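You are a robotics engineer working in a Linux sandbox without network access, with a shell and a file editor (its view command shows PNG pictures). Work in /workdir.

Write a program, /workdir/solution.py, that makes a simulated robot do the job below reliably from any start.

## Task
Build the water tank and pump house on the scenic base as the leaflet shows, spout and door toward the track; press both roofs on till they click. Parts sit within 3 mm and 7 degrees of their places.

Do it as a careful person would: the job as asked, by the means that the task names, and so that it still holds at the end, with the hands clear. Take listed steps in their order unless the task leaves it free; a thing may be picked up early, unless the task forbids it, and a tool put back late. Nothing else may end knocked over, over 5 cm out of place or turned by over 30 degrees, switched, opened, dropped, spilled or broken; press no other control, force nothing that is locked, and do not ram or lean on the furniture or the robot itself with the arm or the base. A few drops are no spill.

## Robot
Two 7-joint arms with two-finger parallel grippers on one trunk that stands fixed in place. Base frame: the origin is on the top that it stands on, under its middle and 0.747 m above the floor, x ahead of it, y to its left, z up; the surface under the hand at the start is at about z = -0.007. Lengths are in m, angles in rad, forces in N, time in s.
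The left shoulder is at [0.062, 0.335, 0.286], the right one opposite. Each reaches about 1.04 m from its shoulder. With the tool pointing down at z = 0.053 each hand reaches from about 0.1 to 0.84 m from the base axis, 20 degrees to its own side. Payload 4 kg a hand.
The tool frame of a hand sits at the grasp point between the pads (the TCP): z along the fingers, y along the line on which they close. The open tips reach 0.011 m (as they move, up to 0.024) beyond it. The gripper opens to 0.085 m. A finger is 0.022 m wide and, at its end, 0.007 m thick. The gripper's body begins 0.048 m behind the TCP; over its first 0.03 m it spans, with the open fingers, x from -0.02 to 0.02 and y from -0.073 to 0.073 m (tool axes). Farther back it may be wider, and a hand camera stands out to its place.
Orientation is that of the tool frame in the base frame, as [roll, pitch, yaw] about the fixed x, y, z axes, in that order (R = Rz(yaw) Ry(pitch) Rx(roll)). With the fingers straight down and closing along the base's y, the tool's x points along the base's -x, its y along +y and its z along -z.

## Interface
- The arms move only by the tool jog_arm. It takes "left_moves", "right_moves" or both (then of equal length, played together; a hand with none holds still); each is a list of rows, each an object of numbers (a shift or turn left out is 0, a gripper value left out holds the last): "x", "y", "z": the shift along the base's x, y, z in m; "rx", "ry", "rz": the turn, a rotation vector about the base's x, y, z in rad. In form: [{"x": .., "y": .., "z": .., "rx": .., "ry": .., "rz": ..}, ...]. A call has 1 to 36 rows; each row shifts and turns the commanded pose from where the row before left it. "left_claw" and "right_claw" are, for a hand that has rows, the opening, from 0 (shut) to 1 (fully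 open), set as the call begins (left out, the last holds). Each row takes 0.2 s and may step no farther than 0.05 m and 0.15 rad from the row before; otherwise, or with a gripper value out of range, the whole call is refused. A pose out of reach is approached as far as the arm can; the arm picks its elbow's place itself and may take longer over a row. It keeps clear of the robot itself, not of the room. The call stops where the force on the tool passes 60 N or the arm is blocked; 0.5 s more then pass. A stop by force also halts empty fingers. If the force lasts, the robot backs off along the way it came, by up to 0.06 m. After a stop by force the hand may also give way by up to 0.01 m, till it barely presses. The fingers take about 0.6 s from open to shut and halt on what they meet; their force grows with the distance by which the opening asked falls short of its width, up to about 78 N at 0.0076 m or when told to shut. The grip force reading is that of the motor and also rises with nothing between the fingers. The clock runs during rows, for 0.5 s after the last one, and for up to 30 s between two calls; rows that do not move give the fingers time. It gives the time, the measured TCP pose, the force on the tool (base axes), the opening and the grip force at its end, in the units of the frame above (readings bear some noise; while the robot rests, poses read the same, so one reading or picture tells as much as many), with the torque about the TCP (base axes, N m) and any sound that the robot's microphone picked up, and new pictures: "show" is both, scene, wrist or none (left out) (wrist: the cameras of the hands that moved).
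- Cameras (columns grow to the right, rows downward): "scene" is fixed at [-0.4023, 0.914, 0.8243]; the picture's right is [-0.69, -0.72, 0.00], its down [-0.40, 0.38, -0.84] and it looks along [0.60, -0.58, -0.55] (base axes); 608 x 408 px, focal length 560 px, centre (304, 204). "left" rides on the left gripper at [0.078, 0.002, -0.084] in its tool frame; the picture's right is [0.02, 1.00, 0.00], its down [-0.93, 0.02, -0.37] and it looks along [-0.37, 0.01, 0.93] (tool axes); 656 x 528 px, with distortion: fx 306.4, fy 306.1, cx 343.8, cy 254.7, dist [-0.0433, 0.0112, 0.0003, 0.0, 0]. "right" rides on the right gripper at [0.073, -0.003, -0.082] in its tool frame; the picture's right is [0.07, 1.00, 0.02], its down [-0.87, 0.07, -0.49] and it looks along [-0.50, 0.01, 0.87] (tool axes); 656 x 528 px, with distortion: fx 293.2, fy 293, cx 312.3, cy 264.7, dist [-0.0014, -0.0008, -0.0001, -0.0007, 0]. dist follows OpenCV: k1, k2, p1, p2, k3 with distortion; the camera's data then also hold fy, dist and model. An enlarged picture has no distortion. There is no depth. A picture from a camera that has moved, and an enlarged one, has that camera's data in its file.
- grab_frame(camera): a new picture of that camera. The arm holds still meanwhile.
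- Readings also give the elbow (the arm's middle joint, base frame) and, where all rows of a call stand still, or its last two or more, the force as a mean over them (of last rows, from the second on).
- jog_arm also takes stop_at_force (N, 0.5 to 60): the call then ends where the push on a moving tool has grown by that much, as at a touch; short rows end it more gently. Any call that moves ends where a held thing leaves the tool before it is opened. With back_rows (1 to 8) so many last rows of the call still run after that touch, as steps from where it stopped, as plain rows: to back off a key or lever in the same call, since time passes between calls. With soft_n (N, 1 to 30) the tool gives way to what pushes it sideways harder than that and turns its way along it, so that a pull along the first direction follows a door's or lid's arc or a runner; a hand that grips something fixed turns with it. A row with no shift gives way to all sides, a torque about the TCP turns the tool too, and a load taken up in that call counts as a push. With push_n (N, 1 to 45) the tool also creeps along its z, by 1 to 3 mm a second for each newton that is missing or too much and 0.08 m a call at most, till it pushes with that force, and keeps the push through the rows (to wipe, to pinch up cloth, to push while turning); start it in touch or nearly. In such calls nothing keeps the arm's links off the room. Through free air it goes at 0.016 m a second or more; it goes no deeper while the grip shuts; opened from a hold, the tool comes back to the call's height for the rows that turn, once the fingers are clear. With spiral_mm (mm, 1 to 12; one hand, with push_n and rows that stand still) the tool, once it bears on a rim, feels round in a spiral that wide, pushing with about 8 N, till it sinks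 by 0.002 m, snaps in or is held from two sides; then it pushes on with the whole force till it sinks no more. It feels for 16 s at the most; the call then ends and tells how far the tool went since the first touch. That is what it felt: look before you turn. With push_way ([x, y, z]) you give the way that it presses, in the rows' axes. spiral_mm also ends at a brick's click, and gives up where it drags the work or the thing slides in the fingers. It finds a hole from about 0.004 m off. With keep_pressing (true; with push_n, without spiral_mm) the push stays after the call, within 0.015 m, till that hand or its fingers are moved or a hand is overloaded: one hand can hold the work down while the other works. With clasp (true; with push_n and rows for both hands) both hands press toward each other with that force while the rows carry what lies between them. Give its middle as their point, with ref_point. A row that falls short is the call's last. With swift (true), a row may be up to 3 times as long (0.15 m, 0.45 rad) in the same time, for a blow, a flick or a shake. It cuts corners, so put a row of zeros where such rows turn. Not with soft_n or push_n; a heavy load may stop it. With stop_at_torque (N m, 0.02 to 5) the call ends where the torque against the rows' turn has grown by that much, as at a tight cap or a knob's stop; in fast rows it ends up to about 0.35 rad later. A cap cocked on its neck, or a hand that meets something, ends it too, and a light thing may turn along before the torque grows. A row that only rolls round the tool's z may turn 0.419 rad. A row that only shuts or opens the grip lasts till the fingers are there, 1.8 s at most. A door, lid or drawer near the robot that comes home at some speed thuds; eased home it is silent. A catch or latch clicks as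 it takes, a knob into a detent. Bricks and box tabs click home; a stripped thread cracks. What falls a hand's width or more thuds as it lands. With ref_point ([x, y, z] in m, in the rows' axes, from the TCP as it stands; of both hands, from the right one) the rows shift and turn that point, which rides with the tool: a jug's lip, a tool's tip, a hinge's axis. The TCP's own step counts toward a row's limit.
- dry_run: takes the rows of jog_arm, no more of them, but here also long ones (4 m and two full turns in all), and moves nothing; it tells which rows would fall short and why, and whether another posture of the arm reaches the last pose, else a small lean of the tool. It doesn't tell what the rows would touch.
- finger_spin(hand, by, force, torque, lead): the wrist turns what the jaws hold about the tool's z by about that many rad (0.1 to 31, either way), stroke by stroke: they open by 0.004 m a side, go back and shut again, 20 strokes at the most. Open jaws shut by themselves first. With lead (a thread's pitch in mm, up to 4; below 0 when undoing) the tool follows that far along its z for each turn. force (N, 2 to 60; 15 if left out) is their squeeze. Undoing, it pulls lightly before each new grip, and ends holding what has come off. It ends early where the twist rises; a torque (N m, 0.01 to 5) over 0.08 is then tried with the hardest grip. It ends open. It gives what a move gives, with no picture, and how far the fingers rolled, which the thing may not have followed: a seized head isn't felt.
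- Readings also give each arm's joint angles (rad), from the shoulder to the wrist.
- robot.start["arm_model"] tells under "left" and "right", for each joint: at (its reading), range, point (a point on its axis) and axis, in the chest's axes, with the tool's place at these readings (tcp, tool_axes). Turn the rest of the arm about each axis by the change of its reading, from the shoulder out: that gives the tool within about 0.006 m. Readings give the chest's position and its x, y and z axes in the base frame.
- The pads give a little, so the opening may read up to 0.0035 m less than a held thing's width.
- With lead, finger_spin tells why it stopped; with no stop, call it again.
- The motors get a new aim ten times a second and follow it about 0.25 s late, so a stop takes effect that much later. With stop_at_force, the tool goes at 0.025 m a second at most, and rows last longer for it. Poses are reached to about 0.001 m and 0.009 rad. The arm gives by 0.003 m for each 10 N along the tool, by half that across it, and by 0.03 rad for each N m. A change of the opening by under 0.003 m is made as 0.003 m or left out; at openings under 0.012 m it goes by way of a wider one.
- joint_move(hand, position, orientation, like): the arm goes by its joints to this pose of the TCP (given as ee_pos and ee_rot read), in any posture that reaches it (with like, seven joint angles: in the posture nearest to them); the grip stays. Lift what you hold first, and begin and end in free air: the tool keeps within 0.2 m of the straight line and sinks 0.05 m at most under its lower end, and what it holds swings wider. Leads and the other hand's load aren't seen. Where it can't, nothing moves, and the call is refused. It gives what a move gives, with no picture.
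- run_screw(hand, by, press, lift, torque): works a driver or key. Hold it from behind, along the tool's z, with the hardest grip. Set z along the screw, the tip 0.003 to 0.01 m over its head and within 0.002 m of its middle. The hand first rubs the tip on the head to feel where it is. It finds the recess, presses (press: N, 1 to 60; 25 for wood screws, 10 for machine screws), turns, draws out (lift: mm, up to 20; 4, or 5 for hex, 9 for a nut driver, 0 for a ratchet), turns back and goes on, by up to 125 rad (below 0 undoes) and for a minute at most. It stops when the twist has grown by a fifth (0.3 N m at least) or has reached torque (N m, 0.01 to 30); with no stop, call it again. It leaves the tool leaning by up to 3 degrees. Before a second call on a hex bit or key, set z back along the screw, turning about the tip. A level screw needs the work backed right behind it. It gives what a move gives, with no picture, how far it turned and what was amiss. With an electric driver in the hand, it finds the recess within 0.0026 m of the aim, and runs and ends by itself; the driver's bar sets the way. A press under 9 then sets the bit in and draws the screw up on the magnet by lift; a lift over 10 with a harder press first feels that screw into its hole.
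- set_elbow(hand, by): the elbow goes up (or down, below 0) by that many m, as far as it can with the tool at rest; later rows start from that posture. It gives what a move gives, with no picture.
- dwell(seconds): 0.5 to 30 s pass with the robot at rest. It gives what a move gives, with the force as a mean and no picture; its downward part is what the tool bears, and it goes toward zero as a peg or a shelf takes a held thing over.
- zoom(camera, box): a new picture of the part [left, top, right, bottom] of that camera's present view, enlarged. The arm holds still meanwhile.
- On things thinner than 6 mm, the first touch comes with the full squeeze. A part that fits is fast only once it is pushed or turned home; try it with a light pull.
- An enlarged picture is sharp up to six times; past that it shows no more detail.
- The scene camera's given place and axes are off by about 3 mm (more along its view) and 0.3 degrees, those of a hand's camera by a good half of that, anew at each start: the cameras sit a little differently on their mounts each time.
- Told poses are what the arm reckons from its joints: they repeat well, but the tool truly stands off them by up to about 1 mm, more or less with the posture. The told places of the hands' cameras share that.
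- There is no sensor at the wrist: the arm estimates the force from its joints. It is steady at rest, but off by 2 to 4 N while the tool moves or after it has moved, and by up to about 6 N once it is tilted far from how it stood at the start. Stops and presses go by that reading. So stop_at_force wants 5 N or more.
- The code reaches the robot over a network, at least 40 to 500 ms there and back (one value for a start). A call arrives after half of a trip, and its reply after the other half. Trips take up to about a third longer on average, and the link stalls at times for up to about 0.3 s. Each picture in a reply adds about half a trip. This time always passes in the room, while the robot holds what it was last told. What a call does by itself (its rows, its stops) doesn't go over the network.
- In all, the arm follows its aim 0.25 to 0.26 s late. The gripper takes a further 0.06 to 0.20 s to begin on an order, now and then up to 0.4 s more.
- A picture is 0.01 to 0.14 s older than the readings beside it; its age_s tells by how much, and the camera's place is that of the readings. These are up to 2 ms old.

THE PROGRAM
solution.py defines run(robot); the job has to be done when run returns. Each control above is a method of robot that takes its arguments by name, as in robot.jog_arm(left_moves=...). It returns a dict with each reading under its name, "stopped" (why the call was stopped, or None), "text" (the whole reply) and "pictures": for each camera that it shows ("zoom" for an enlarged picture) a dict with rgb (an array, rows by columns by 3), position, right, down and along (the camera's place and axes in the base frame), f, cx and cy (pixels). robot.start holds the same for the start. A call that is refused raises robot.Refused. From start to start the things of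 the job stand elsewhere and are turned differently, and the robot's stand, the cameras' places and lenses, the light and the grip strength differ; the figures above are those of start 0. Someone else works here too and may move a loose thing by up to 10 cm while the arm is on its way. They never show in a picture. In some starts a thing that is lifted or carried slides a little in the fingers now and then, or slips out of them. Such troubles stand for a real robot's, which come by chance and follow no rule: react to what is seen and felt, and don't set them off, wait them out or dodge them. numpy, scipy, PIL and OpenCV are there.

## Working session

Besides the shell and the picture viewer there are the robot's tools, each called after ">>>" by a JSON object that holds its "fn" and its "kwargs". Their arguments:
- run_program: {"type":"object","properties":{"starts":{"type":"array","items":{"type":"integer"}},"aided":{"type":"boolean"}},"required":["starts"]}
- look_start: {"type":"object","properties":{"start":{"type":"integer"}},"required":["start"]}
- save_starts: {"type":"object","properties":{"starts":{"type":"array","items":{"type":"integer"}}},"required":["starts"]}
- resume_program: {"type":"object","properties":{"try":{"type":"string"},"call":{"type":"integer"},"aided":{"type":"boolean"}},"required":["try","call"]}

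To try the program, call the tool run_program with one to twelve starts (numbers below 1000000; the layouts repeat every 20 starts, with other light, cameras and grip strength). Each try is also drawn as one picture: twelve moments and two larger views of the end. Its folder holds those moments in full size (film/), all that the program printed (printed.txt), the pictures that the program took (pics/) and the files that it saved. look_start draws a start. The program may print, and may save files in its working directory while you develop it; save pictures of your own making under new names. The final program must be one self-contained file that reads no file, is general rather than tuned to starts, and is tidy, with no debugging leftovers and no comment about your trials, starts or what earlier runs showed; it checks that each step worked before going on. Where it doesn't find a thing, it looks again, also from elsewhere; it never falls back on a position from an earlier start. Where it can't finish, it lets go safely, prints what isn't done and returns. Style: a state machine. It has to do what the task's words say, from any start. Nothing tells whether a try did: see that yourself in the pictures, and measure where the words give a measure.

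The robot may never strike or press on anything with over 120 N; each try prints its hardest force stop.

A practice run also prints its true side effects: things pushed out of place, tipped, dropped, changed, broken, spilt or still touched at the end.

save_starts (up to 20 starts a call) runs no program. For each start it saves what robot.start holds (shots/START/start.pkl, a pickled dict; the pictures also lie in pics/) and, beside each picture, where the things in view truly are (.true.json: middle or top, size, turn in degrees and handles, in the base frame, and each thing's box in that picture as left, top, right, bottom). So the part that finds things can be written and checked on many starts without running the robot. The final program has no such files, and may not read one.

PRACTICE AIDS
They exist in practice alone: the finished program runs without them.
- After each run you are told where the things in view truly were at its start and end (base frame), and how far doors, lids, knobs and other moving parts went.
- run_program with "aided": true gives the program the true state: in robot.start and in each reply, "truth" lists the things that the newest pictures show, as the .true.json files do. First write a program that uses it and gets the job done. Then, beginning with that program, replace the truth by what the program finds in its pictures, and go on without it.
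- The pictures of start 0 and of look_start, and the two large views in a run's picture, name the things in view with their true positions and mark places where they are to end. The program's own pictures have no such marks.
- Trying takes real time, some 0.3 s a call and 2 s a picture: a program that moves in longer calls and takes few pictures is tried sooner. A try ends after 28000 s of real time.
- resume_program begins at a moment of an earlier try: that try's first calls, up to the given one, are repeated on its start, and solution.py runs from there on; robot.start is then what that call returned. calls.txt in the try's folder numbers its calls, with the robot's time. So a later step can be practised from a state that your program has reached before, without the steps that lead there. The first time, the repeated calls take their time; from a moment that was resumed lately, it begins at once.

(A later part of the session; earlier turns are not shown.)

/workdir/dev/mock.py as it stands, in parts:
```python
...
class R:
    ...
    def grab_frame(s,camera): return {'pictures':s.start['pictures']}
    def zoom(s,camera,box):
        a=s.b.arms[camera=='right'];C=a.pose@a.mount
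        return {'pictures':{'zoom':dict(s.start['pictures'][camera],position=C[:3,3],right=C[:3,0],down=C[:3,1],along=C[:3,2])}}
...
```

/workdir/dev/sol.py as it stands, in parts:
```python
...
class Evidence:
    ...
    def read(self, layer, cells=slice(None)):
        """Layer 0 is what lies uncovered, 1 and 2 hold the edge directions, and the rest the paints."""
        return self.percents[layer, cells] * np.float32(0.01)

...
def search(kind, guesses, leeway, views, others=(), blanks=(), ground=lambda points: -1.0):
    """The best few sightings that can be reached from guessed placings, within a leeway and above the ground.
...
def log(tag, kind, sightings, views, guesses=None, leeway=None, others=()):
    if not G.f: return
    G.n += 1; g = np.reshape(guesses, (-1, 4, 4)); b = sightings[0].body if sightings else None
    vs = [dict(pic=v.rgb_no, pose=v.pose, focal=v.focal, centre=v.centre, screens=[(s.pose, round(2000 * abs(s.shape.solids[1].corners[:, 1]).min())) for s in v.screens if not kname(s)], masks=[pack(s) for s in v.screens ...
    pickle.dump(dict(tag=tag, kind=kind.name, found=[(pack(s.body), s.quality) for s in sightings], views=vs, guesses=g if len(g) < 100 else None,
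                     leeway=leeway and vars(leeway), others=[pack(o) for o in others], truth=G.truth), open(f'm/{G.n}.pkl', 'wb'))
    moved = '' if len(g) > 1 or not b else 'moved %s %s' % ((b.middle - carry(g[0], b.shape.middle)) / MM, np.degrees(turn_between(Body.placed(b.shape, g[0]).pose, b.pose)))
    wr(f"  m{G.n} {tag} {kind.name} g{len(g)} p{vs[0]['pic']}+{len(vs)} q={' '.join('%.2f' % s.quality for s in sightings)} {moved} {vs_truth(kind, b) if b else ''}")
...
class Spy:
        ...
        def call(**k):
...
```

>>> {"fn": "run_program", "kwargs": {"starts": [5000,5001,5002,5004,5005,5006,5010,5011], "aided": false}}

```text
start 5000: the program ran to its end; ended at 2190 s after 939 calls; force stops 0; side effects: none; picture: runs/035_start5000/film.png
truly, at the start (base frame, m): scenic base middle [0.367, 0.012, 0.019], turned -85.0 degrees; red pipe casing middle [0.2, 0.379, 0.016], turned -131.0 degrees; timber frame middle [0.272, 0.374, 0.022], turned 96.0 degrees; timber frame middle [0.269, 0.34, 0.022], turned 95.0 degrees; tank platform middle [0.32, 0.415, 0.004], turned 17.0 degrees; water tank middle [0.342, 0.306, 0.02], turned 113.0 degrees; white model ladder middle [0.277, 0.233, 0.045], turned -85.0 degrees; door wall middle [0.285, -0.224, 0.015], turned -115.0 degrees; two-window wall middle [0.326, -0.211, 0.015], turned 23.0 degrees; end wall middle [0.306, -0.316, 0.015], turned 48.0 degrees; end wall middle [0.319, -0.34, 0.015], turned 5.0 degrees; brick chimney middle [0.408, -0.327, 0.009], turned -1.0 degrees; round green roof middle [0.379, 0.232, 0.012], turned 11.0 degrees; grey gabled roof middle [0.413, -0.234, 0.01], turned -172.0 degrees; water stop leaflet middle [0.594, -0.038, 0.125], turned -84.0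 degrees; pump house parts board middle [0.346, -0.263, 0.003], turned -85.0 degrees
truly, at the end (base frame, m): scenic base middle [0.367, 0.009, 0.019], turned -86.0 degrees; red pipe casing middle [0.375, 0.067, 0.035], turned 4.0 degrees; timber frame middle [0.377, 0.047, 0.035], turned 94.0 degrees; timber frame middle [0.374, 0.088, 0.035], turned 94.0 degrees; tank platform middle [0.375, 0.068, 0.06], turned -86.0 degrees; water tank middle [0.367, 0.068, 0.085], turned -85.0 degrees; white model ladder middle [0.378, 0.032, 0.058], turned -86.0 degrees; door wall middle [0.373, -0.058, 0.028], turned -86.0 degrees; two-window wall middle [0.407, -0.055, 0.028], turned 95.0 degrees; end wall middle [0.389, -0.034, 0.028], turned 4.0 degrees; end wall middle [0.392, -0.079, 0.028], turned 5.0 degrees; brick chimney middle [0.391, -0.056, 0.07], turned 5.0 degrees; round green roof middle [0.375, 0.068, 0.115], turned -21.0 degrees; grey gabled roof middle [0.39, -0.056, 0.052], turned -86.0 degrees; pump house parts board middle [0.346, -0.264, 0.003], turned -85.0 degrees; water tank parts board middle [0.313, 0.308, 0.0], turned -85.0 degrees
carry: the door wall is not in the fingers as expected
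survey: the door wall was not found
inspect: the door wall is not where it seemed to be
carry: stopped (left hand): the held thing left the tool; the commanded pose is now the measured one
The water tank and the pump house are built.

start 5001: the program ran to its end; ended at 1417 s after 639 calls; force stops 0; side effects: none; picture: runs/035_start5001/film.png
truly, at the start (base frame, m): scenic base middle [0.366, 0.014, 0.023], turned -92.0 degrees; red pipe casing middle [0.249, 0.455, 0.021], turned 0.0 degrees; timber frame middle [0.313, 0.386, 0.027], turned 84.0 degrees; timber frame middle [0.305, 0.331, 0.027], turned 77.0 degrees; tank platform middle [0.389, 0.39, 0.007], turned 7.0 degrees; water tank middle [0.382, 0.301, 0.025], turned 12.0 degrees; white model ladder middle [0.301, 0.241, 0.05], turned -92.0 degrees; door wall middle [0.294, -0.183, 0.019], turned 69.0 degrees; two-window wall middle [0.316, -0.216, 0.019], turned 73.0 degrees; end wall middle [0.308, -0.258, 0.019], turned 166.0 degrees; end wall middle [0.302, -0.317, 0.019], turned 67.0 degrees; brick chimney middle [0.323, -0.368, 0.007], turned -98.0 degrees; round green roof middle [0.38, 0.216, 0.016], turned 151.0 degrees; grey gabled roof middle [0.396, -0.244, 0.014], turned 19.0 degrees; water stop leaflet middle [0.584, -0.031, 0.128], turned -96.0 degrees; pump house parts board middle [0.33, -0.245, 0.006], turned -101.0 degrees
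truly, at the end (base frame, m): scenic base middle [0.366, 0.013, 0.023], turned -92.0 degrees; red pipe casing middle [0.383, 0.073, 0.04], turned -92.0 degrees; timber frame middle [0.382, 0.052, 0.04], turned -92.0 degrees; timber frame middle [0.384, 0.094, 0.04], turned -92.0 degrees; tank platform middle [0.383, 0.072, 0.067], turned -92.0 degrees; water tank middle [0.374, 0.073, 0.092], turned -93.0 degrees; white model ladder middle [0.381, 0.036, 0.064], turned -92.0 degrees; door wall middle [0.365, -0.057, 0.032], turned 87.0 degrees; end wall middle [0.384, -0.034, 0.032], turned 177.0 degrees; end wall middle [0.382, -0.081, 0.032], turned -2.0 degrees; brick chimney middle [0.383, -0.058, 0.077], turned -92.0 degrees; round green roof middle [0.383, 0.072, 0.125], turned 127.0 degrees; grey gabled roof middle [0.383, -0.058, 0.058], turned 87.0 degrees; water tank parts board middle [0.348, 0.315, 0.003], turned -92.0 degrees; pump house parts board middle [0.33, -0.245, 0.006], turned -101.0 degrees; water stop leaflet middle [0.584, -0.031, 0.128], turned -96.0 degrees
The water tank and the pump house are built.

start 5002: the program ran to its end; ended at 1318 s after 693 calls; force stops 0; side effects: none; picture: runs/035_start5002/film.png
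truly, at the start (base frame, m): scenic base middle [0.36, 0.05, 0.028], turned -79.0 degrees; red pipe casing middle [0.166, 0.337, 0.026], turned 68.0 degrees; timber frame middle [0.214, 0.398, 0.032], turned 118.0 degrees; timber frame middle [0.221, 0.369, 0.032], turned 101.0 degrees; tank platform middle [0.306, 0.464, 0.012], turned 83.0 degrees; water tank middle [0.342, 0.35, 0.03], turned 180.0 degrees; white model ladder middle [0.244, 0.252, 0.057], turned -79.0 degrees; door wall middle [0.372, -0.154, 0.024], turned 40.0 degrees; two-window wall middle [0.334, -0.179, 0.024], turned -73.0 degrees; end wall middle [0.368, -0.262, 0.024], turned -59.0 degrees; end wall middle [0.363, -0.302, 0.024], turned -87.0 degrees; brick chimney middle [0.426, -0.304, 0.017], turned -25.0 degrees; round green roof middle [0.436, -0.163, 0.021], turned 5.0 degrees; grey gabled roof middle [0.335, 0.235, 0.019], turned -83.0 degrees; water stop leaflet middle [0.572, 0.139, 0.132], turned -80.0 degrees; pump house parts board middle [0.388, -0.216, 0.011], turned -82.0 degrees
truly, at the end (base frame, m): scenic base middle [0.36, 0.05, 0.028], turned -79.0 degrees; red pipe casing middle [0.362, 0.115, 0.046], turned -169.0 degrees; timber frame middle [0.366, 0.093, 0.046], turned 101.0 degrees; timber frame middle [0.357, 0.137, 0.046], turned 101.0 degrees; tank platform middle [0.362, 0.115, 0.074], turned 101.0 degrees; water tank middle [0.353, 0.113, 0.101], turned -79.0 degrees; white model ladder middle [0.37, 0.077, 0.071], turned -79.0 degrees; door wall middle [0.376, -0.022, 0.038], turned 101.0 degrees; end wall middle [0.389, 0.007, 0.038], turned 11.0 degrees; end wall middle [0.398, -0.042, 0.038], turned -169.0 degrees; brick chimney middle [0.394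, -0.018, 0.085], turned 10.0 degrees; round green roof middle [0.362, 0.114, 0.135], turned 33.0 degrees; grey gabled roof middle [0.394, -0.018, 0.065], turned 101.0 degrees; water tank parts board middle [0.274, 0.339, 0.007], turned -79.0 degrees; pump house parts board middle [0.388, -0.216, 0.011], turned -82.0 degrees; water stop leaflet middle [0.572, 0.139, 0.132], turned -80.0 degrees
take: the water tank is no longer where it was
inspect: the water tank is not where it seemed to be
The water tank and the pump house are built.

start 5004: the program ran to its end; ended at 1341 s after 620 calls; force stops 0; side effects: none; picture: runs/035_start5004/film.png
truly, at the start (base frame, m): scenic base middle [0.281, -0.053, 0.024], turned -93.0 degrees; red pipe casing middle [0.233, 0.234, 0.028], turned 162.0 degrees; timber frame middle [0.229, 0.316, 0.028], turned 74.0 degrees; timber frame middle [0.22, 0.289, 0.028], turned 87.0 degrees; tank platform middle [0.329, 0.325, 0.008], turned 91.0 degrees; water tank middle [0.324, 0.234, 0.026], turned 179.0 degrees; white model ladder middle [0.215, 0.17, 0.053], turned -93.0 degrees; door wall middle [0.216, -0.283, 0.02], turned -24.0 degrees; two-window wall middle [0.26, -0.287, 0.02], turned 126.0 degrees; end wall middle [0.223, -0.388, 0.02], turned 34.0 degrees; end wall middle [0.229, -0.417, 0.02], turned -146.0 degrees; brick chimney middle [0.261, -0.336, 0.013], turned 173.0 degrees; round green roof middle [0.325, 0.155, 0.017], turned -75.0 degrees; grey gabled roof middle [0.295, -0.406, 0.015], turned 32.0 degrees; water stop leaflet middle [0.506, 0.014, 0.128], turned -94.0 degrees; water tank parts board middle [0.265, 0.248, 0.003], turned -93.0 degrees
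truly, at the end (base frame, m): scenic base middle [0.281, -0.053, 0.024], turned -93.0 degrees; red pipe casing middle [0.298, 0.011, 0.042], turned 177.0 degrees; timber frame middle [0.297, -0.012, 0.042], turned -93.0 degrees; timber frame middle [0.299, 0.033, 0.042], turned 88.0 degrees; tank platform middle [0.298, 0.01, 0.07], turned 88.0 degrees; water tank middle [0.288, 0.01, 0.097], turned -92.0 degrees; white model ladder middle [0.296, -0.029, 0.067], turned -93.0 degrees; door wall middle [0.279, -0.128, 0.034], turned -92.0 degrees; end wall middle [0.299, -0.103, 0.034], turned 178.0 degrees; end wall middle [0.297, -0.154, 0.034], turned 177.0 degrees; brick chimney middle [0.298, -0.128, 0.081], turned 175.0 degrees; round green roof middle [0.297, 0.01, 0.132], turned -94.0 degrees; grey gabled roof middle [0.298, -0.128, 0.061], turned 88.0 degrees; pump house parts board middle [0.27, -0.337, 0.006], turned -93.0 degrees; water tank parts board middle [0.265, 0.248, 0.003], turned -93.0 degrees; water stop leaflet middle [0.506, 0.014, 0.128], turned -94.0 degrees
The water tank and the pump house are built.

start 5005: the program ran to its end; ended at 1349 s after 665 calls; force stops 1, the hardest at 63 N; side effects: none; picture: runs/035_start5005/film.png
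truly, at the start (base frame, m): scenic base middle [0.31, 0.02, 0.019], turned -96.0 degrees; red pipe casing middle [0.245, 0.298, 0.023], turned -73.0 degrees; timber frame middle [0.292, 0.397, 0.023], turned 97.0 degrees; timber frame middle [0.28, 0.364, 0.023], turned 85.0 degrees; tank platform middle [0.403, 0.402, 0.003], turned -150.0 degrees; water tank middle [0.345, 0.336, 0.021], turned -84.0 degrees; white model ladder middle [0.271, 0.246, 0.048], turned -95.0 degrees; door wall middle [0.207, -0.208, 0.015], turned 78.0 degrees; two-window wall middle [0.269, -0.226, 0.015], turned 83.0 degrees; end wall middle [0.216, -0.293, 0.015], turned 168.0 degrees; end wall middle [0.206, -0.341, 0.015], turned 48.0 degrees; brick chimney middle [0.244, -0.169, 0.008], turned 13.0 degrees; round green roof middle [0.367, 0.252, 0.012], turned 170.0 degrees; grey gabled roof middle [0.342, -0.276, 0.01], turned 95.0 degrees; water stop leaflet middle [0.512, -0.061, 0.123], turned -96.0 degrees; water tank parts board middle [0.323, 0.322, -0.002], turned -95.0 degrees
truly, at the end (base frame, m): scenic base middle [0.31, 0.02, 0.019], turned -96.0 degrees; red pipe casing middle [0.331, 0.081, 0.037], turned -6.0 degrees; timber frame middle [0.329, 0.059, 0.037], turned -96.0 degrees; timber frame middle [0.334, 0.103, 0.037], turned -96.0 degrees; tank platform middle [0.332, 0.082, 0.065], turned 84.0 degrees; water tank middle [0.323, 0.083, 0.091], turned -96.0 degrees; white model ladder middle [0.327, 0.043, 0.062], turned -96.0 degrees; door wall middle [0.304, -0.053, 0.029], turned -96.0 degrees; two-window wall middle [0.342, -0.057, 0.029], turned -96.0 degrees; end wall middle [0.326, -0.031, 0.029], turned 174.0 degrees; end wall middle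 [0.321, -0.08, 0.029], turned 174.0 degrees; brick chimney middle [0.323, -0.055, 0.075], turned 85.0 degrees; round green roof middle [0.332, 0.082, 0.125], turned 142.0 degrees; grey gabled roof middle [0.323, -0.055, 0.056], turned 84.0 degrees; water tank parts board middle [0.323, 0.322, -0.002], turned -95.0 degrees; pump house parts board middle [0.259, -0.269, 0.002], turned -102.0 degrees
insert: the tank platform slipped out of the fingers
viewpoint: there is no clear way
The water tank and the pump house are built.

start 5006: the program ran to its end; ended at 1330 s after 697 calls; force stops 0; side effects: none; picture: runs/035_start5006/film.png
truly, at the start (base frame, m): scenic base middle [0.385, 0.024, 0.023], turned -94.0 degrees; red pipe casing middle [0.356, 0.321, 0.026], turned 124.0 degrees; timber frame middle [0.329, 0.441, 0.027], turned 88.0 degrees; timber frame middle [0.333, 0.368, 0.027], turned 86.0 degrees; tank platform middle [0.431, 0.408, 0.007], turned 4.0 degrees; water tank middle [0.418, 0.295, 0.025], turned 76.0 degrees; white model ladder middle [0.325, 0.25, 0.051], turned -94.0 degrees; door wall middle [0.316, -0.195, 0.018], turned 72.0 degrees; two-window wall middle [0.372, -0.206, 0.018], turned 61.0 degrees; end wall middle [0.301, -0.293, 0.018], turned -125.0 degrees; end wall middle [0.305, -0.332, 0.018], turned 50.0 degrees; brick chimney middle [0.378, -0.283, 0.012], turned 176.0 degrees; round green roof middle [0.442, -0.257, 0.016], turned 21.0 degrees; grey gabled roof middle [0.438, 0.221, 0.013], turned 69.0 degrees; water stop leaflet middle [0.614, 0.004, 0.127], turned -94.0 degrees; pump house parts board middle [0.361, -0.261, 0.005], turned -108.0 degrees
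truly, at the end (base frame, m): scenic base middle [0.385, 0.024, 0.023], turned -94.0 degrees; red pipe casing middle [0.404, 0.086, 0.041], turned 176.0 degrees; timber frame middle [0.402, 0.064, 0.041], turned -94.0 degrees; timber frame middle [0.405, 0.109, 0.041], turned 86.0 degrees; tank platform middle [0.403, 0.086, 0.069], turned -94.0 degrees; water tank middle [0.393, 0.086, 0.095], turned -94.0 degrees; white model ladder middle [0.401, 0.048, 0.065], turned -94.0 degrees; door wall middle [0.381, -0.049, 0.033], turned 86.0 degrees; two-window wall middle [0.42, -0.051, 0.033], turned 86.0 degrees; end wall middle [0.403, -0.025, 0.033], turned 176.0 degrees; end wall middle [0.399, -0.075, 0.033], turned -4.0 degrees; brick chimney middle [0.401, -0.05, 0.079], turned 176.0 degrees; round green roof middle [0.403, 0.086, 0.129], turned 58.0 degrees; grey gabled roof middle [0.4, -0.05, 0.059], turned -94.0 degrees; water tank parts board middle [0.377, 0.326, 0.002], turned -94.0 degrees; pump house parts board middle [0.36, -0.261, 0.005], turned -108.0 degrees
press: the round roof did not click
The water tank and the pump house are built.

start 5010: the program ran to its end; ended at 1678 s after 693 calls; force stops 0; side effects: none; picture: runs/035_start5010/film.png
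truly, at the start (base frame, m): scenic base middle [0.323, 0.01, 0.023], turned -90.0 degrees; red pipe casing middle [0.197, 0.44, 0.021], turned 53.0 degrees; timber frame middle [0.253, 0.391, 0.027], turned 90.0 degrees; timber frame middle [0.258, 0.359, 0.027], turned 90.0 degrees; tank platform middle [0.342, 0.429, 0.007], turned 52.0 degrees; water tank middle [0.352, 0.223, 0.025], turned 37.0 degrees; door wall middle [0.218, -0.221, 0.019], turned -179.0 degrees; two-window wall middle [0.255, -0.206, 0.019], turned 82.0 degrees; end wall middle [0.229, -0.295, 0.019], turned 177.0 degrees; end wall middle [0.237, -0.325, 0.019], turned 72.0 degrees; brick chimney middle [0.267, -0.32, 0.013], turned -36.0 degrees; round green roof middle [0.329, -0.202, 0.017], turned 56.0 degrees; grey gabled roof middle [0.314, 0.328, 0.015], turned 20.0 degrees; water stop leaflet middle [0.532, 0.057, 0.13], turned -89.0 degrees; water tank parts board middle [0.294, 0.31, 0.004], turned -90.0 degrees; pump house parts board middle [0.263, -0.267, 0.007], turned -93.0 degrees
truly, at the end (base frame, m): scenic base middle [0.323, 0.01, 0.023], turned -90.0 degrees; red pipe casing middle [0.336, 0.067, 0.039], turned 0.0 degrees; timber frame middle [0.336, 0.047, 0.04], turned -90.0 degrees; timber frame middle [0.336, 0.087, 0.04], turned 90.0 degrees; tank platform middle [0.336, 0.067, 0.065], turned -90.0 degrees; water tank middle [0.328, 0.067, 0.089], turned -90.0 degrees; white model ladder middle [0.336, 0.031, 0.062], turned -90.0 degrees; door wall middle [0.324, -0.057, 0.032], turned 90.0 degrees; end wall middle [0.341, -0.034, 0.032], turned -180.0 degrees; end wall middle [0.341, -0.08, 0.032], turned 0.0 degrees; brick chimney middle [0.341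, -0.057, 0.074], turned -1.0 degrees; round green roof middle [0.336, 0.067, 0.119], turned 88.0 degrees; grey gabled roof middle [0.342, -0.057, 0.056], turned -90.0 degrees; water tank parts board middle [0.294, 0.31, 0.004], turned -90.0 degrees; pump house parts board middle [0.263, -0.267, 0.007], turned -93.0 degrees; water stop leaflet middle [0.532, 0.057, 0.13], turned -89.0 degrees
take: the gabled roof is no longer where it was
inspect: the gabled roof is not where it seemed to be
The water tank and the pump house are built.

start 5011: the program ran to its end; ended at 1360 s after 658 calls; force stops 0; side effects: none; picture: runs/035_start5011/film.png
truly, at the start (base frame, m): scenic base middle [0.315, -0.033, 0.027], turned -85.0 degrees; red pipe casing middle [0.212, 0.271, 0.031], turned -87.0 degrees; timber frame middle [0.181, 0.368, 0.031], turned 104.0 degrees; timber frame middle [0.206, 0.299, 0.031], turned -85.0 degrees; tank platform middle [0.33, 0.358, 0.01], turned -44.0 degrees; water tank middle [0.324, 0.17, 0.029], turned -68.0 degrees; white model ladder middle [0.218, 0.176, 0.056], turned -85.0 degrees; door wall middle [0.239, -0.307, 0.022], turned 165.0 degrees; two-window wall middle [0.206, -0.314, 0.022], turned 136.0 degrees; end wall middle [0.243, -0.389, 0.022], turned 98.0 degrees; end wall middle [0.281, -0.44, 0.022], turned -40.0 degrees; brick chimney middle [0.347, -0.404, 0.015], turned -17.0 degrees; round green roof middle [0.306, 0.278, 0.019], turned 37.0 degrees; grey gabled roof middle [0.329, -0.296, 0.017], turned -109.0 degrees; water stop leaflet middle [0.521, -0.073, 0.13], turned -84.0 degrees; water tank parts board middle [0.258, 0.263, 0.005], turned -85.0 degrees
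truly, at the end (base frame, m): scenic base middle [0.315, -0.033, 0.027], turned -85.0 degrees; red pipe casing middle [0.325, 0.033, 0.045], turned -175.0 degrees; timber frame middle [0.327, 0.01, 0.046], turned 96.0 degrees; timber frame middle [0.322, 0.057, 0.046], turned -84.0 degrees; tank platform middle [0.325, 0.033, 0.074], turned -84.0 degrees; water tank middle [0.316, 0.032, 0.102], turned -84.0 degrees; white model ladder middle [0.328, -0.006, 0.071], turned -85.0 degrees; door wall middle [0.324, -0.109, 0.037], turned 95.0 degrees; end wall middle [0.341, -0.081, 0.037], turned -174.0 degrees; end wall middle [0.346, -0.133, 0.037], turned 5.0 degrees; brick chimney middle [0.344, -0.107, 0.085], turned 5.0 degrees; round green roof middle [0.325, 0.033, 0.137], turned 3.0 degrees; grey gabled roof middle [0.344, -0.107, 0.065], turned -84.0 degrees; pump house parts board middle [0.279, -0.353, 0.009], turned -80.0 degrees; water tank parts board middle [0.258, 0.263, 0.005], turned -85.0 degrees; water stop leaflet middle [0.521, -0.073, 0.13], turned -84.0 degrees
take: the chimney is no longer where it was
inspect: the chimney is not where it seemed to be
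The water tank and the pump house are built.
```

```bash
cd /workdir; ls runs/035_start5005; grep -rl "truly" runs/035_start5005 2>/dev/null | head; grep -n -i "60 N\|passed\|force" runs/035_start5005/calls.txt | grep -v stop_at_force | head; sed -n 1,5p runs/035_start5005/calls.txt | cut -c1-300
```

```text
calls.txt
film
film.png
pics
printed.txt
solution.py
1 1.1 s dwell
2 1.1 s grab_frame
3 2.2 s dwell
4 2.2 s grab_frame
5 3.2 s jog_arm
```

```bash
cd /workdir; awk 'NF>4' runs/035_start5005/calls.txt | cut -c1-220 | head -30; echo; awk 'NF>4' runs/035_start5006/calls.txt | cut -c1-200 | head
```

```text
(no output)
```

View /workdir/runs/035_start5005/film.png

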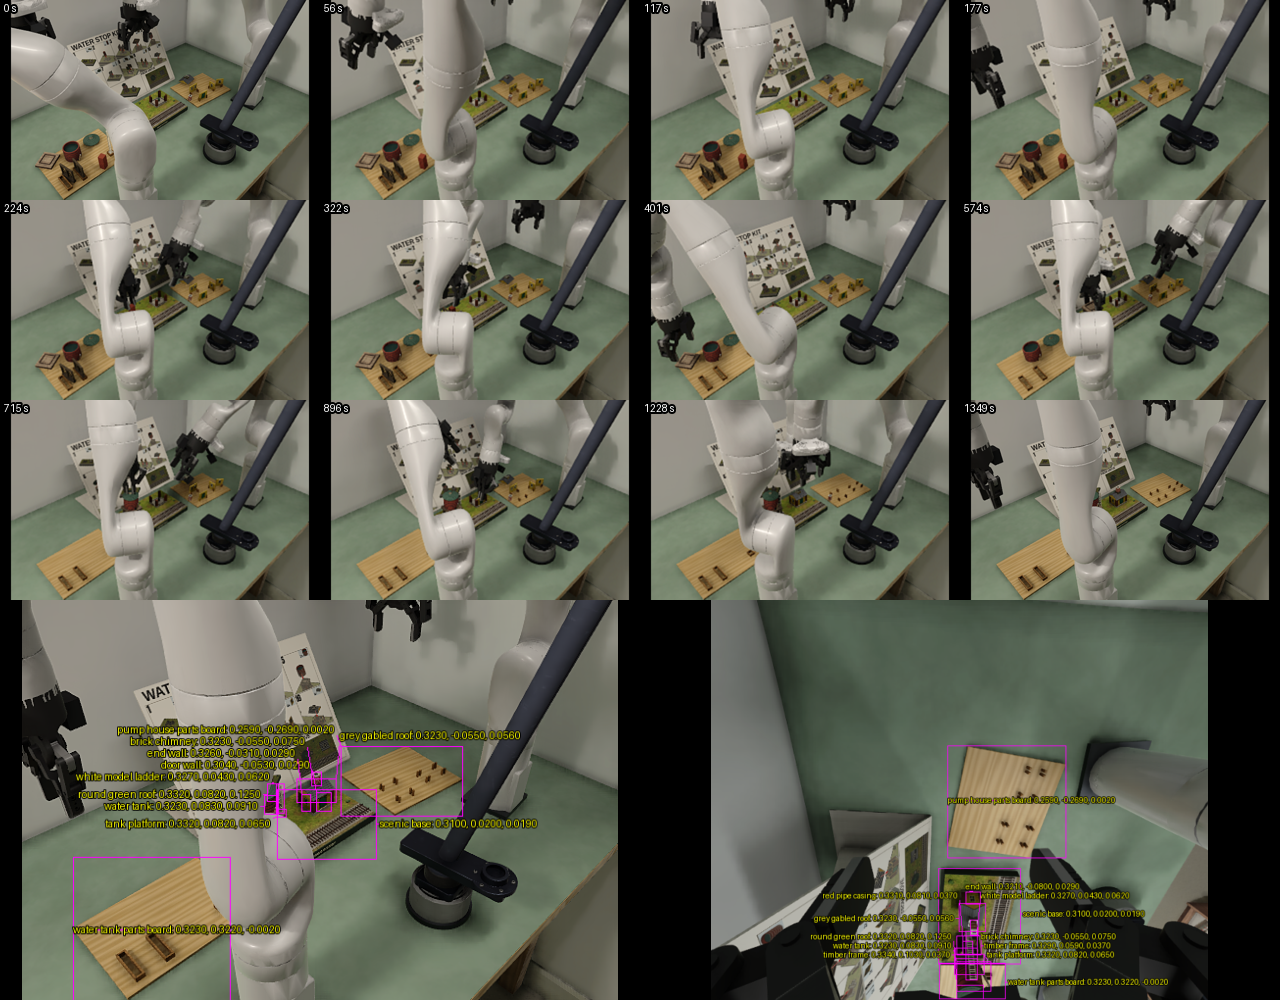

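```bash
cd /workdir; python - <<'E'
L=[l.split() for l in open('runs/035_start5005/calls.txt')]
ab={'jog_arm':'j','joint_move':'M','dwell':'d','zoom':'z','grab_frame':'g'}
s=''.join(ab.get(l[3],'?') for l in L)
for i in range(0,len(s),50): print(i+1,L[i][1],s[i:i+50])
E
ls runs/035_start5005/pics | head -5; ls runs/035_start5005/pics | wc -l
```

```text
1 1.1 dgdgjjMjdzMjdzMdzMdzMdzMjMdzzzzMdzzzzMdzzzzMdzMdzz
51 112.6 zzMdzzzzMdzzzzMjMdzzzzMdzzzzMdzzzzMMdzMdzzMdzjjjjd
101 204.3 jjMjMddzzjdzzjjjjjdzzMjMdzMdzzMdzjjjjdjjMjMMjddzzj
151 299.3 dzzjjjjjdzzjMMjjMdzMdzzMdzjjjjdjjMMddzzjdzzjjjjjdz
201 381.1 zMjMdzMdzzMdzjjjjdjjMMddzzjdzzjjdjjMjjMdzzzzMdzzzz
251 483.2 MdzzzzMdzMdzzMdzjjjjdjMMddzzjdzzjdzzjjjjjdzzMjMdzM
301 600.9 dzzMdzjjjjdjjMMddzzjdzzjjjjjdzzMjMdzMdzzMdzjjjjdjj
351 679.0 MMddzzjdzzjjjjjjjjdzzjMdMdzzMMdMdzzMMdzMdzzMdzjjjj
401 795.5 djjMMddzzjdzzjdzzjjjjjdzzMMdzMdzzMdzjjjjdjMjMddzzj
451 887.0 dzzjjjjjdzzMjMdzMdzMdzzMdzjjjjdjMMMddzzjdzzjjjjjjd
501 993.0 zzMjMdzMdzzMMdzjjjjdjMMddzzjdzzjjjjjdzzjMMdzMdzzMd
551 1108.4 zjjjjdjMjMddzzjdzzjjjjjdzzMjMdzMdzzMdzjjjjdjMjMjdd
601 1209.0 zzjdzzjjjjjjjjdzzMMdjMdzzMMdzMdzzMMdzjjjjdjMMddzzj
651 1313.8 dzzjjjjjjdzzMM
000_left.json
000_left.png
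000_right.json
000_right.png
000_scene.json
416
```

```bash
cd /workdir; cat > solution.py <<'E'
def run(robot):
    print(robot.start["text"][:900])
    robot.zoom(camera="right", box=[200, 60, 440, 253])
    robot.grab_frame(camera="left")
E
```

```text
(no output)
```

>>> {"fn": "resume_program", "kwargs": {"try": "035_start5005", "call": 232, "aided": true}}

```text
start 5005: the program ran to its end; ended at 439 s after 2 calls; force stops 1, the hardest at 63 N; side effects: tower deck is still touched; picture: runs/036_start5005/film.png
truly, at the start (base frame, m): scenic base middle [0.31, 0.02, 0.019], turned -96.0 degrees; red pipe casing middle [0.245, 0.298, 0.023], turned -73.0 degrees; timber frame middle [0.292, 0.397, 0.023], turned 97.0 degrees; timber frame middle [0.28, 0.364, 0.023], turned 85.0 degrees; tank platform middle [0.403, 0.402, 0.003], turned -150.0 degrees; water tank middle [0.345, 0.336, 0.021], turned -84.0 degrees; white model ladder middle [0.271, 0.246, 0.048], turned -95.0 degrees; door wall middle [0.207, -0.208, 0.015], turned 78.0 degrees; two-window wall middle [0.269, -0.226, 0.015], turned 83.0 degrees; end wall middle [0.216, -0.293, 0.015], turned 168.0 degrees; end wall middle [0.206, -0.341, 0.015], turned 48.0 degrees; brick chimney middle [0.244, -0.169, 0.008], turned 13.0 degrees; round green roof middle [0.367, 0.252, 0.012], turned 170.0 degrees; grey gabled roof middle [0.342, -0.276, 0.01], turned 95.0 degrees; water stop leaflet middle [0.512, -0.061, 0.123], turned -96.0 degrees; water tank parts board middle [0.323, 0.322, -0.002], turned -95.0 degrees
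truly, at the end (base frame, m): scenic base middle [0.31, 0.02, 0.019], turned -96.0 degrees; red pipe casing middle [0.331, 0.081, 0.037], turned -6.0 degrees; timber frame middle [0.329, 0.059, 0.037], turned -96.0 degrees; timber frame middle [0.334, 0.103, 0.037], turned -96.0 degrees; tank platform middle [0.331, 0.079, 0.065], turned 84.0 degrees; water tank middle [0.345, 0.336, 0.021], turned -84.0 degrees; white model ladder middle [0.27, 0.247, 0.048], turned -95.0 degrees; door wall middle [0.207, -0.208, 0.015], turned 78.0 degrees; two-window wall middle [0.269, -0.226, 0.015], turned 83.0 degrees; end wall middle [0.216, -0.293, 0.015], turned 168.0 degrees; end wall middle [0.206, -0.341, 0.015], turned 48.0 degrees; brick chimney middle [0.244, -0.169, 0.008], turned 13.0 degrees; round green roof middle [0.367, 0.253, 0.012], turned 170.0 degrees; grey gabled roof middle [0.342, -0.276, 0.01], turned 95.0 degrees; water stop leaflet middle [0.512, -0.061, 0.123], turned -96.0 degrees; water tank parts board middle [0.323, 0.322, -0.002], turned -95.0 degrees
t: 438.7
left_ee_pos: [0.3306, 0.0801, 0.0873]
left_ee_rot: [-3.138, -0.012, -1.674]
left_force: [-1.6, -0.2, 5.7]
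left_moment: [0.15, -0.2, 0.04]
left_width: 0.0524
left_grasp_force: 1.2
left_joint angles: [0.717, 0.476, -0.024, 2.086, 0.007, 0.569, 0.929]
left_elbow: [0.2089, 0.207, 0.6602]
right_ee_pos: [0.1849, -0.0354, 0.2658]
right_ee_rot: [3.138, 0.23, -2.463]
right_force: [-0.3, 0.4, 0.4]
right_moment: [0.11, -0.16, -0.14]
right_width: 0.0852
right_grasp_force: 0.1
right_joint angles: [1.213, -0.052, -0.073, 2.08, 0.155, 0.927, 2.452]
right_elbow: [0.0572, -0.353, 0.706]
left joints allow a turn about the tool's z of: [3.316, -4.712]
chest position: [-0.0, -0.0001, 0.2857]
chest axes: [[1.0, 0.0, 0.0001], [0.0, 1.0, 0.0], [-0.0001, 0.0, 1.0]]
stops so far: 1, the hardest at 63 N
stopped in row 5 (left hand): the force on the tool passed its limit at 63 N (the readings are from af
```

```bash
cd /workdir; cat > solution.py <<'E'
def run(robot):
    print([l for l in robot.start["text"].splitlines() if not l.startswith(("right","chest","left_j","left_el","left j"))][:10])
E
```

```text
(no output)
```

>>> {"fn": "resume_program", "kwargs": {"try": "035_start5005", "call": 232, "aided": false}}

```text
start 5005: the program ran to its end; ended at 439 s after 0 calls; force stops 0; side effects: tower deck is still touched; picture: runs/037_start5005/film.png
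truly, at the start (base frame, m): scenic base middle [0.31, 0.02, 0.019], turned -96.0 degrees; red pipe casing middle [0.245, 0.298, 0.023], turned -73.0 degrees; timber frame middle [0.292, 0.397, 0.023], turned 97.0 degrees; timber frame middle [0.28, 0.364, 0.023], turned 85.0 degrees; tank platform middle [0.403, 0.402, 0.003], turned -150.0 degrees; water tank middle [0.345, 0.336, 0.021], turned -84.0 degrees; white model ladder middle [0.271, 0.246, 0.048], turned -95.0 degrees; door wall middle [0.207, -0.208, 0.015], turned 78.0 degrees; two-window wall middle [0.269, -0.226, 0.015], turned 83.0 degrees; end wall middle [0.216, -0.293, 0.015], turned 168.0 degrees; end wall middle [0.206, -0.341, 0.015], turned 48.0 degrees; brick chimney middle [0.244, -0.169, 0.008], turned 13.0 degrees; round green roof middle [0.367, 0.252, 0.012], turned 170.0 degrees; grey gabled roof middle [0.342, -0.276, 0.01], turned 95.0 degrees; water stop leaflet middle [0.512, -0.061, 0.123], turned -96.0 degrees; water tank parts board middle [0.323, 0.322, -0.002], turned -95.0 degrees
truly, at the end (base frame, m): scenic base middle [0.31, 0.02, 0.019], turned -96.0 degrees; red pipe casing middle [0.331, 0.081, 0.037], turned -6.0 degrees; timber frame middle [0.328, 0.059, 0.037], turned -96.0 degrees; timber frame middle [0.333, 0.103, 0.037], turned -96.0 degrees; tank platform middle [0.33, 0.081, 0.065], turned 84.0 degrees; water tank middle [0.345, 0.336, 0.021], turned -84.0 degrees; white model ladder middle [0.27, 0.247, 0.048], turned -95.0 degrees; door wall middle [0.207, -0.208, 0.015], turned 78.0 degrees; two-window wall middle [0.269, -0.226, 0.015], turned 83.0 degrees; end wall middle [0.216, -0.293, 0.015], turned 168.0 degrees; end wall middle [0.206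, -0.341, 0.015], turned 48.0 degrees; brick chimney middle [0.244, -0.169, 0.008], turned 13.0 degrees; round green roof middle [0.367, 0.253, 0.012], turned 170.0 degrees; grey gabled roof middle [0.342, -0.276, 0.01], turned 95.0 degrees; water stop leaflet middle [0.512, -0.061, 0.123], turned -96.0 degrees; water tank parts board middle [0.323, 0.322, -0.002], turned -95.0 degrees
['t: 439.4', 'left_ee_pos: [0.33, 0.0802, 0.0799]', 'left_ee_rot: [-3.14, -0.009, -1.674]', 'left_force: [0.1, -0.2, 3.6]', 'left_moment: [0.14, 0.06, -0.03]', 'left_width: 0.0592', 'left_grasp_force: 39.1']
```

```bash
cd /workdir; ls runs/036_start5005/pics; sed -n 226,236p runs/035_start5005/calls.txt; python - <<'E'
L=[l.split() for l in open('/workdir/runs/035_start5005/calls.txt')]
print(sum(l[3] in('zoom','grab_frame') for l in L[:232]))
E
ls runs/035_start5005/pics | grep png | sed -n 80,88p; grep -h "passed its limit\|force on the tool passed" runs/0[1-3]*/log.txt | cut -c1-200 | head
```

```text
263_zoom.json
263_zoom.png
264_left.json
264_left.png
226 431.2 s zoom
227 434.2 s jog_arm
228 435.3 s dwell
229 435.4 s zoom
230 435.4 s zoom
231 437.3 s jog_arm
232 438.7 s jog_arm
233 439.8 s dwell
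234 443.4 s jog_arm
235 445.9 s jog_arm
236 457.9 s joint_move
82
237_zoom.png
240_zoom.png
254_zoom.png
255_zoom.png
258_zoom.png
259_zoom.png
271_zoom.png
272_zoom.png
273_zoom.png
```

```bash
cd /workdir; cat > dev/pat.py <<'E'
import sys
L=[l.split() for l in open(f'/workdir/runs/{sys.argv[1]}/calls.txt')]
ab={'jog_arm':'j','joint_move':'M','dwell':'d','zoom':'z','grab_frame':'g'}
s=''.join(ab.get(l[3],'?') for l in L)
for i in range(int(sys.argv[2]),min(len(s),int(sys.argv[3])),50): print(i+1,L[i][1],s[i:i+50])
E
python dev/pat.py 035_start5006 250 450; sed -n 312,350p runs/035_start5006/calls.txt | awk '{printf "%s:%s:%s ",$1,$2,substr($4,1,3)}'; echo; grep -h "SUM round" runs/03[24]*/log.txt | grep -o "short.*check" | cut -c1-100
```

```text
251 520.6 zjjjjdjjMMddzzjdzzjjjjjdzzMMdzMdzzMdzjjjjdjjMjMddz
301 611.3 zjdzzjdzzjjjjjjjjjjjjjjjjjjjjjjjjjjjjjjjjjjjjjjjjj
351 655.3 jjjjjdjMMMddzzjdzzjjjjjjjjjjjjjjjjjjjjdzzMMdjMdzzM
401 730.1 MdzMdzzMdzjjjjdjjMMddzzjjdzzjdzzjjjjjdzzMMdzMdzzMd
312:623.6:jog 313:624.4:jog 314:625.2:jog 315:626.0:jog 316:626.8:jog 317:627.6:jog 318:628.4:jog 319:629.2:jog 320:630.0:jog 321:630.8:jog 322:631.6:jog 323:632.5:jog 324:633.2:jog 325:634.1:jog 326:634.9:jog 327:635.7:jog 328:636.5:jog 329:637.3:jog 330:638.1:jog 331:638.9:jog 332:639.7:jog 333:640.6:jog 334:641.5:jog 335:642.2:jog 336:643.1:jog 337:643.9:jog 338:644.7:jog 339:645.5:jog 340:646.4:jog 341:647.2:jog 342:648.0:jog 343:648.8:jog 344:649.6:jog 345:650.4:jog 346:651.2:jog 347:652.0:jog 348:652.9:jog 349:653.7:jog 350:654.5:jog 
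short 0.7 | press 11.4 -4.5 [-1.3  0.5] | check
short 0.5 | press 16.6 -5.5 [-0.6  0. ] | check
short 0.7 | press 0.5 -0.1 [0.3 0.2] | check
short 1.1 | press 5.3 -0.2 [0.  0.3] | check
short 0.8 | press 8.9 -4.6 [-0.6  0.6] | check
short 0.8 | press 1.7 -0.1 [-0.2 -0.1] | check
short 0.6 | press 9.0 -5.5 [-0.5  0.4] | check
short 0.8 | press 1.3 -0.6 [0.5 0.1] | check
short 0.6 | press 1.5 -0.5 [-0.5  0. ] | check
short 1.1 | press 6.3 -0.2 [-0.1  0.3] | check
short 1.0 | press 6.5 0.1 [-0.2  0.3] | check
short 0.8 | press 9.4 -1.1 [-0.7  0. ] | check
short 1.1 | press 12.4 -4.4 [-0.8  0.6] | check
short 0.7 | press 5.2 -0.3 [0.1 0.6] | check
short 0.8 | press 2.7 -0.3 [-0.1 -0.1] | check
short 0.7 | press 2.7 -0.4 [-0.4  0.3] | check
```

```bash
cd /workdir; for r in runs/0{25,26,32,34}_*; do python - "$r" <<'E'
import sys,re
r=sys.argv[1];t=open(r+'/log.txt').read()
m=re.search(r'PRESS call[^\n]*round roof\n(.*?)\n  # press ([^\n]*)',t,re.S)
F=[float(re.search(r'F\[(.*?)\]',l)[1].split()[2]) for l in m[1].splitlines()]
k=[i for i,l in enumerate(m[1].splitlines()) if 'heard' in l]
ins=re.search(r'INSERT call[^\n]*round roof\n([^\n]*)',t)[1]
g=re.search(r'SUM round roof.* ([lr] c[^|]*)',t)[1]
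print(r[5:9]+r[14:],g.strip(),'n',len(F),'maxF',max(F),k,re.search(r'w\S+ g\d+',ins)[0],m[2][:10])
E
done
```

```text
025_1001 l c0.1 w14+12 z19 o0 t0 n 17 maxF 19.1 [8] w13.7 g40 9.8 -0.7 [
025_1002 r c0.0 w14+12 z20 o0 t0 n 29 maxF 28.1 [15] w14.1 g31 17.3 -2.5 
025_1004 l c0.0 w14+12 z20 o0 t0 n 4 maxF 6.5 [1] w14.0 g19 1.3 -0.6 [
025_1006 r c0.0 w14+12 z20 o0 t0 n 10 maxF 8.2 [4] w13.9 g43 5.1 -0.9 [
025_1010 r c0.0 w14+12 z19 o0 t0 n 3 maxF 3.8 [0] w12.8 g32 0.0 -0.6 [
025_1013 l c0.1 w14+12 z19 o0 t0 n 10 maxF 13.4 [4] w13.2 g24 5.1 -0.3 [
025_1015 l c0.1 w14+12 z19 o0 t0 n 27 maxF 30.5 [13] w13.3 g26 16.7 -0.4 
025_1019 l c0.1 w14+12 z19 o0 t0 n 30 maxF 33.8 [16] w12.9 g31 16.9 -3.8 
026_1003 l c0.1 w14+12 z20 o0 t0 n 8 maxF 16.3 [3] w14.1 g34 3.8 -1.3 [
026_1005 l c0.1 w14+12 z20 o0 t0 n 8 maxF 13.3 [3] w14.0 g41 4.2 -0.4 [
026_1007 l c0.1 w14+12 z20 o0 t0 n 8 maxF 11.6 [3] w14.1 g43 3.9 -0.2 [
026_1008 l c0.0 w14+12 z19 o0 t0 n 4 maxF 7.3 [1] w13.5 g37 1.3 -0.1 [
026_1009 l c0.1 w14+12 z19 o0 t0 n 3 maxF 6.2 [0] w13.2 g28 0.2 -0.6 [
026_1012 l c0.1 w14+12 z19 o0 t0 n 12 maxF 12.3 [5] w13.5 g23 6.4 0.6 [-
026_1014 l c0.1 w14+12 z19 o0 t0 n 4 maxF 5.9 [1] w13.2 g33 1.4 -0.2 [
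026_1018 l c0.1 w14+12 z20 o0 t0 n 10 maxF 9.2 [4] w14.0 g31 5.0 -0.0 [
032_1000 l c0.1 w14+12 z19 o0 t0 n 22 maxF 28.0 [12] w12.9 g53 11.4 -4.5 
032_1011 l c0.0 w14+12 z20 o0 t0 n 31 maxF 37.8 [17] w14.4 g30 16.6 -5.5 
032_1016 l c0.1 w14+12 z19 o0 t0 n 3 maxF 5.7 [0] w12.4 g29 0.5 -0.1 [
032_1017 l c0.6 w14+12 z19 o0 t0 n 10 maxF 15.2 [4] w12.7 g33 5.3 -0.2 [
032_1024 l c0.1 w14+12 z20 o0 t0 n 18 maxF 19.5 [10] w14.0 g16 8.9 -4.6 [
032_1028 l c0.1 w14+12 z19 o0 t0 n 5 maxF 8.2 [1] w13.6 g36 1.7 -0.1 [
032_1032 l c0.1 w14+12 z19 o0 t0 n 19 maxF 19.7 [11] w13.3 g29 9.0 -5.5 [
032_1035 l c0.1 w14+12 z19 o0 t0 n 4 maxF 6.7 [1] w13.2 g18 1.3 -0.6 [
034_2003 l c0.1 w14+12 z20 o0 t0 n 4 maxF 8.7 [1] w14.0 g22 1.5 -0.5 [
034_2007 l c0.0 w14+12 z20 o0 t0 n 12 maxF 15.2 [5] w14.0 g20 6.3 -0.2 [
034_2008 l c0.0 w14+12 z19 o0 t0 n 12 maxF 18.3 [5] w13.7 g20 6.5 0.1 [-
034_2009 l c0.1 w14+12 z19 o0 t0 n 17 maxF 22.5 [8] w13.3 g23 9.4 -1.1 [
034_2012 l c0.1 w14+12 z19 o0 t0 n 24 maxF 24.2 [13] w13.6 g18 12.4 -4.4 
034_2014 l c0.1 w14+12 z19 o0 t0 n 10 maxF 14.3 [4] w12.7 g22 5.2 -0.3 [
034_2017 l c0.1 w14+12 z19 o0 t0 n 6 maxF 8.7 [2] w12.4 g21 2.7 -0.3 [
034_2019 l c0.1 w14+12 z19 o0 t0 n 6 maxF 7.6 [2] w12.4 g46 2.7 -0.4 [
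```

```bash
cd /workdir; python - <<'E'
import glob
L=[l.split() for l in open('/workdir/runs/035_start5006/calls.txt')]
Z=[int(l[0]) for l in L if l[3]=='zoom']
P=sorted(glob.glob('/workdir/runs/035_start5006/pics/*_zoom.png'))
print(len(Z),len(P))
sel=[p for z,p in zip(Z,P) if 303<z<395]
print([(z,p[-12:]) for z,p in zip(Z,P) if 303<z<395])
from PIL import Image
W,H=394,316
im=Image.new('RGB',(W*4,H*3))
for k,p in enumerate(sel[:12]): im.paste(Image.open(p).resize((W,H)),(k%4*W,k//4*H))
im.save('/tmp/o.png')
E
```

```text
186 186
[(304, '339_zoom.png'), (305, '340_zoom.png'), (308, '343_zoom.png'), (309, '344_zoom.png'), (363, '400_zoom.png'), (364, '401_zoom.png'), (367, '404_zoom.png'), (368, '405_zoom.png'), (390, '427_zoom.png'), (391, '428_zoom.png')]
```

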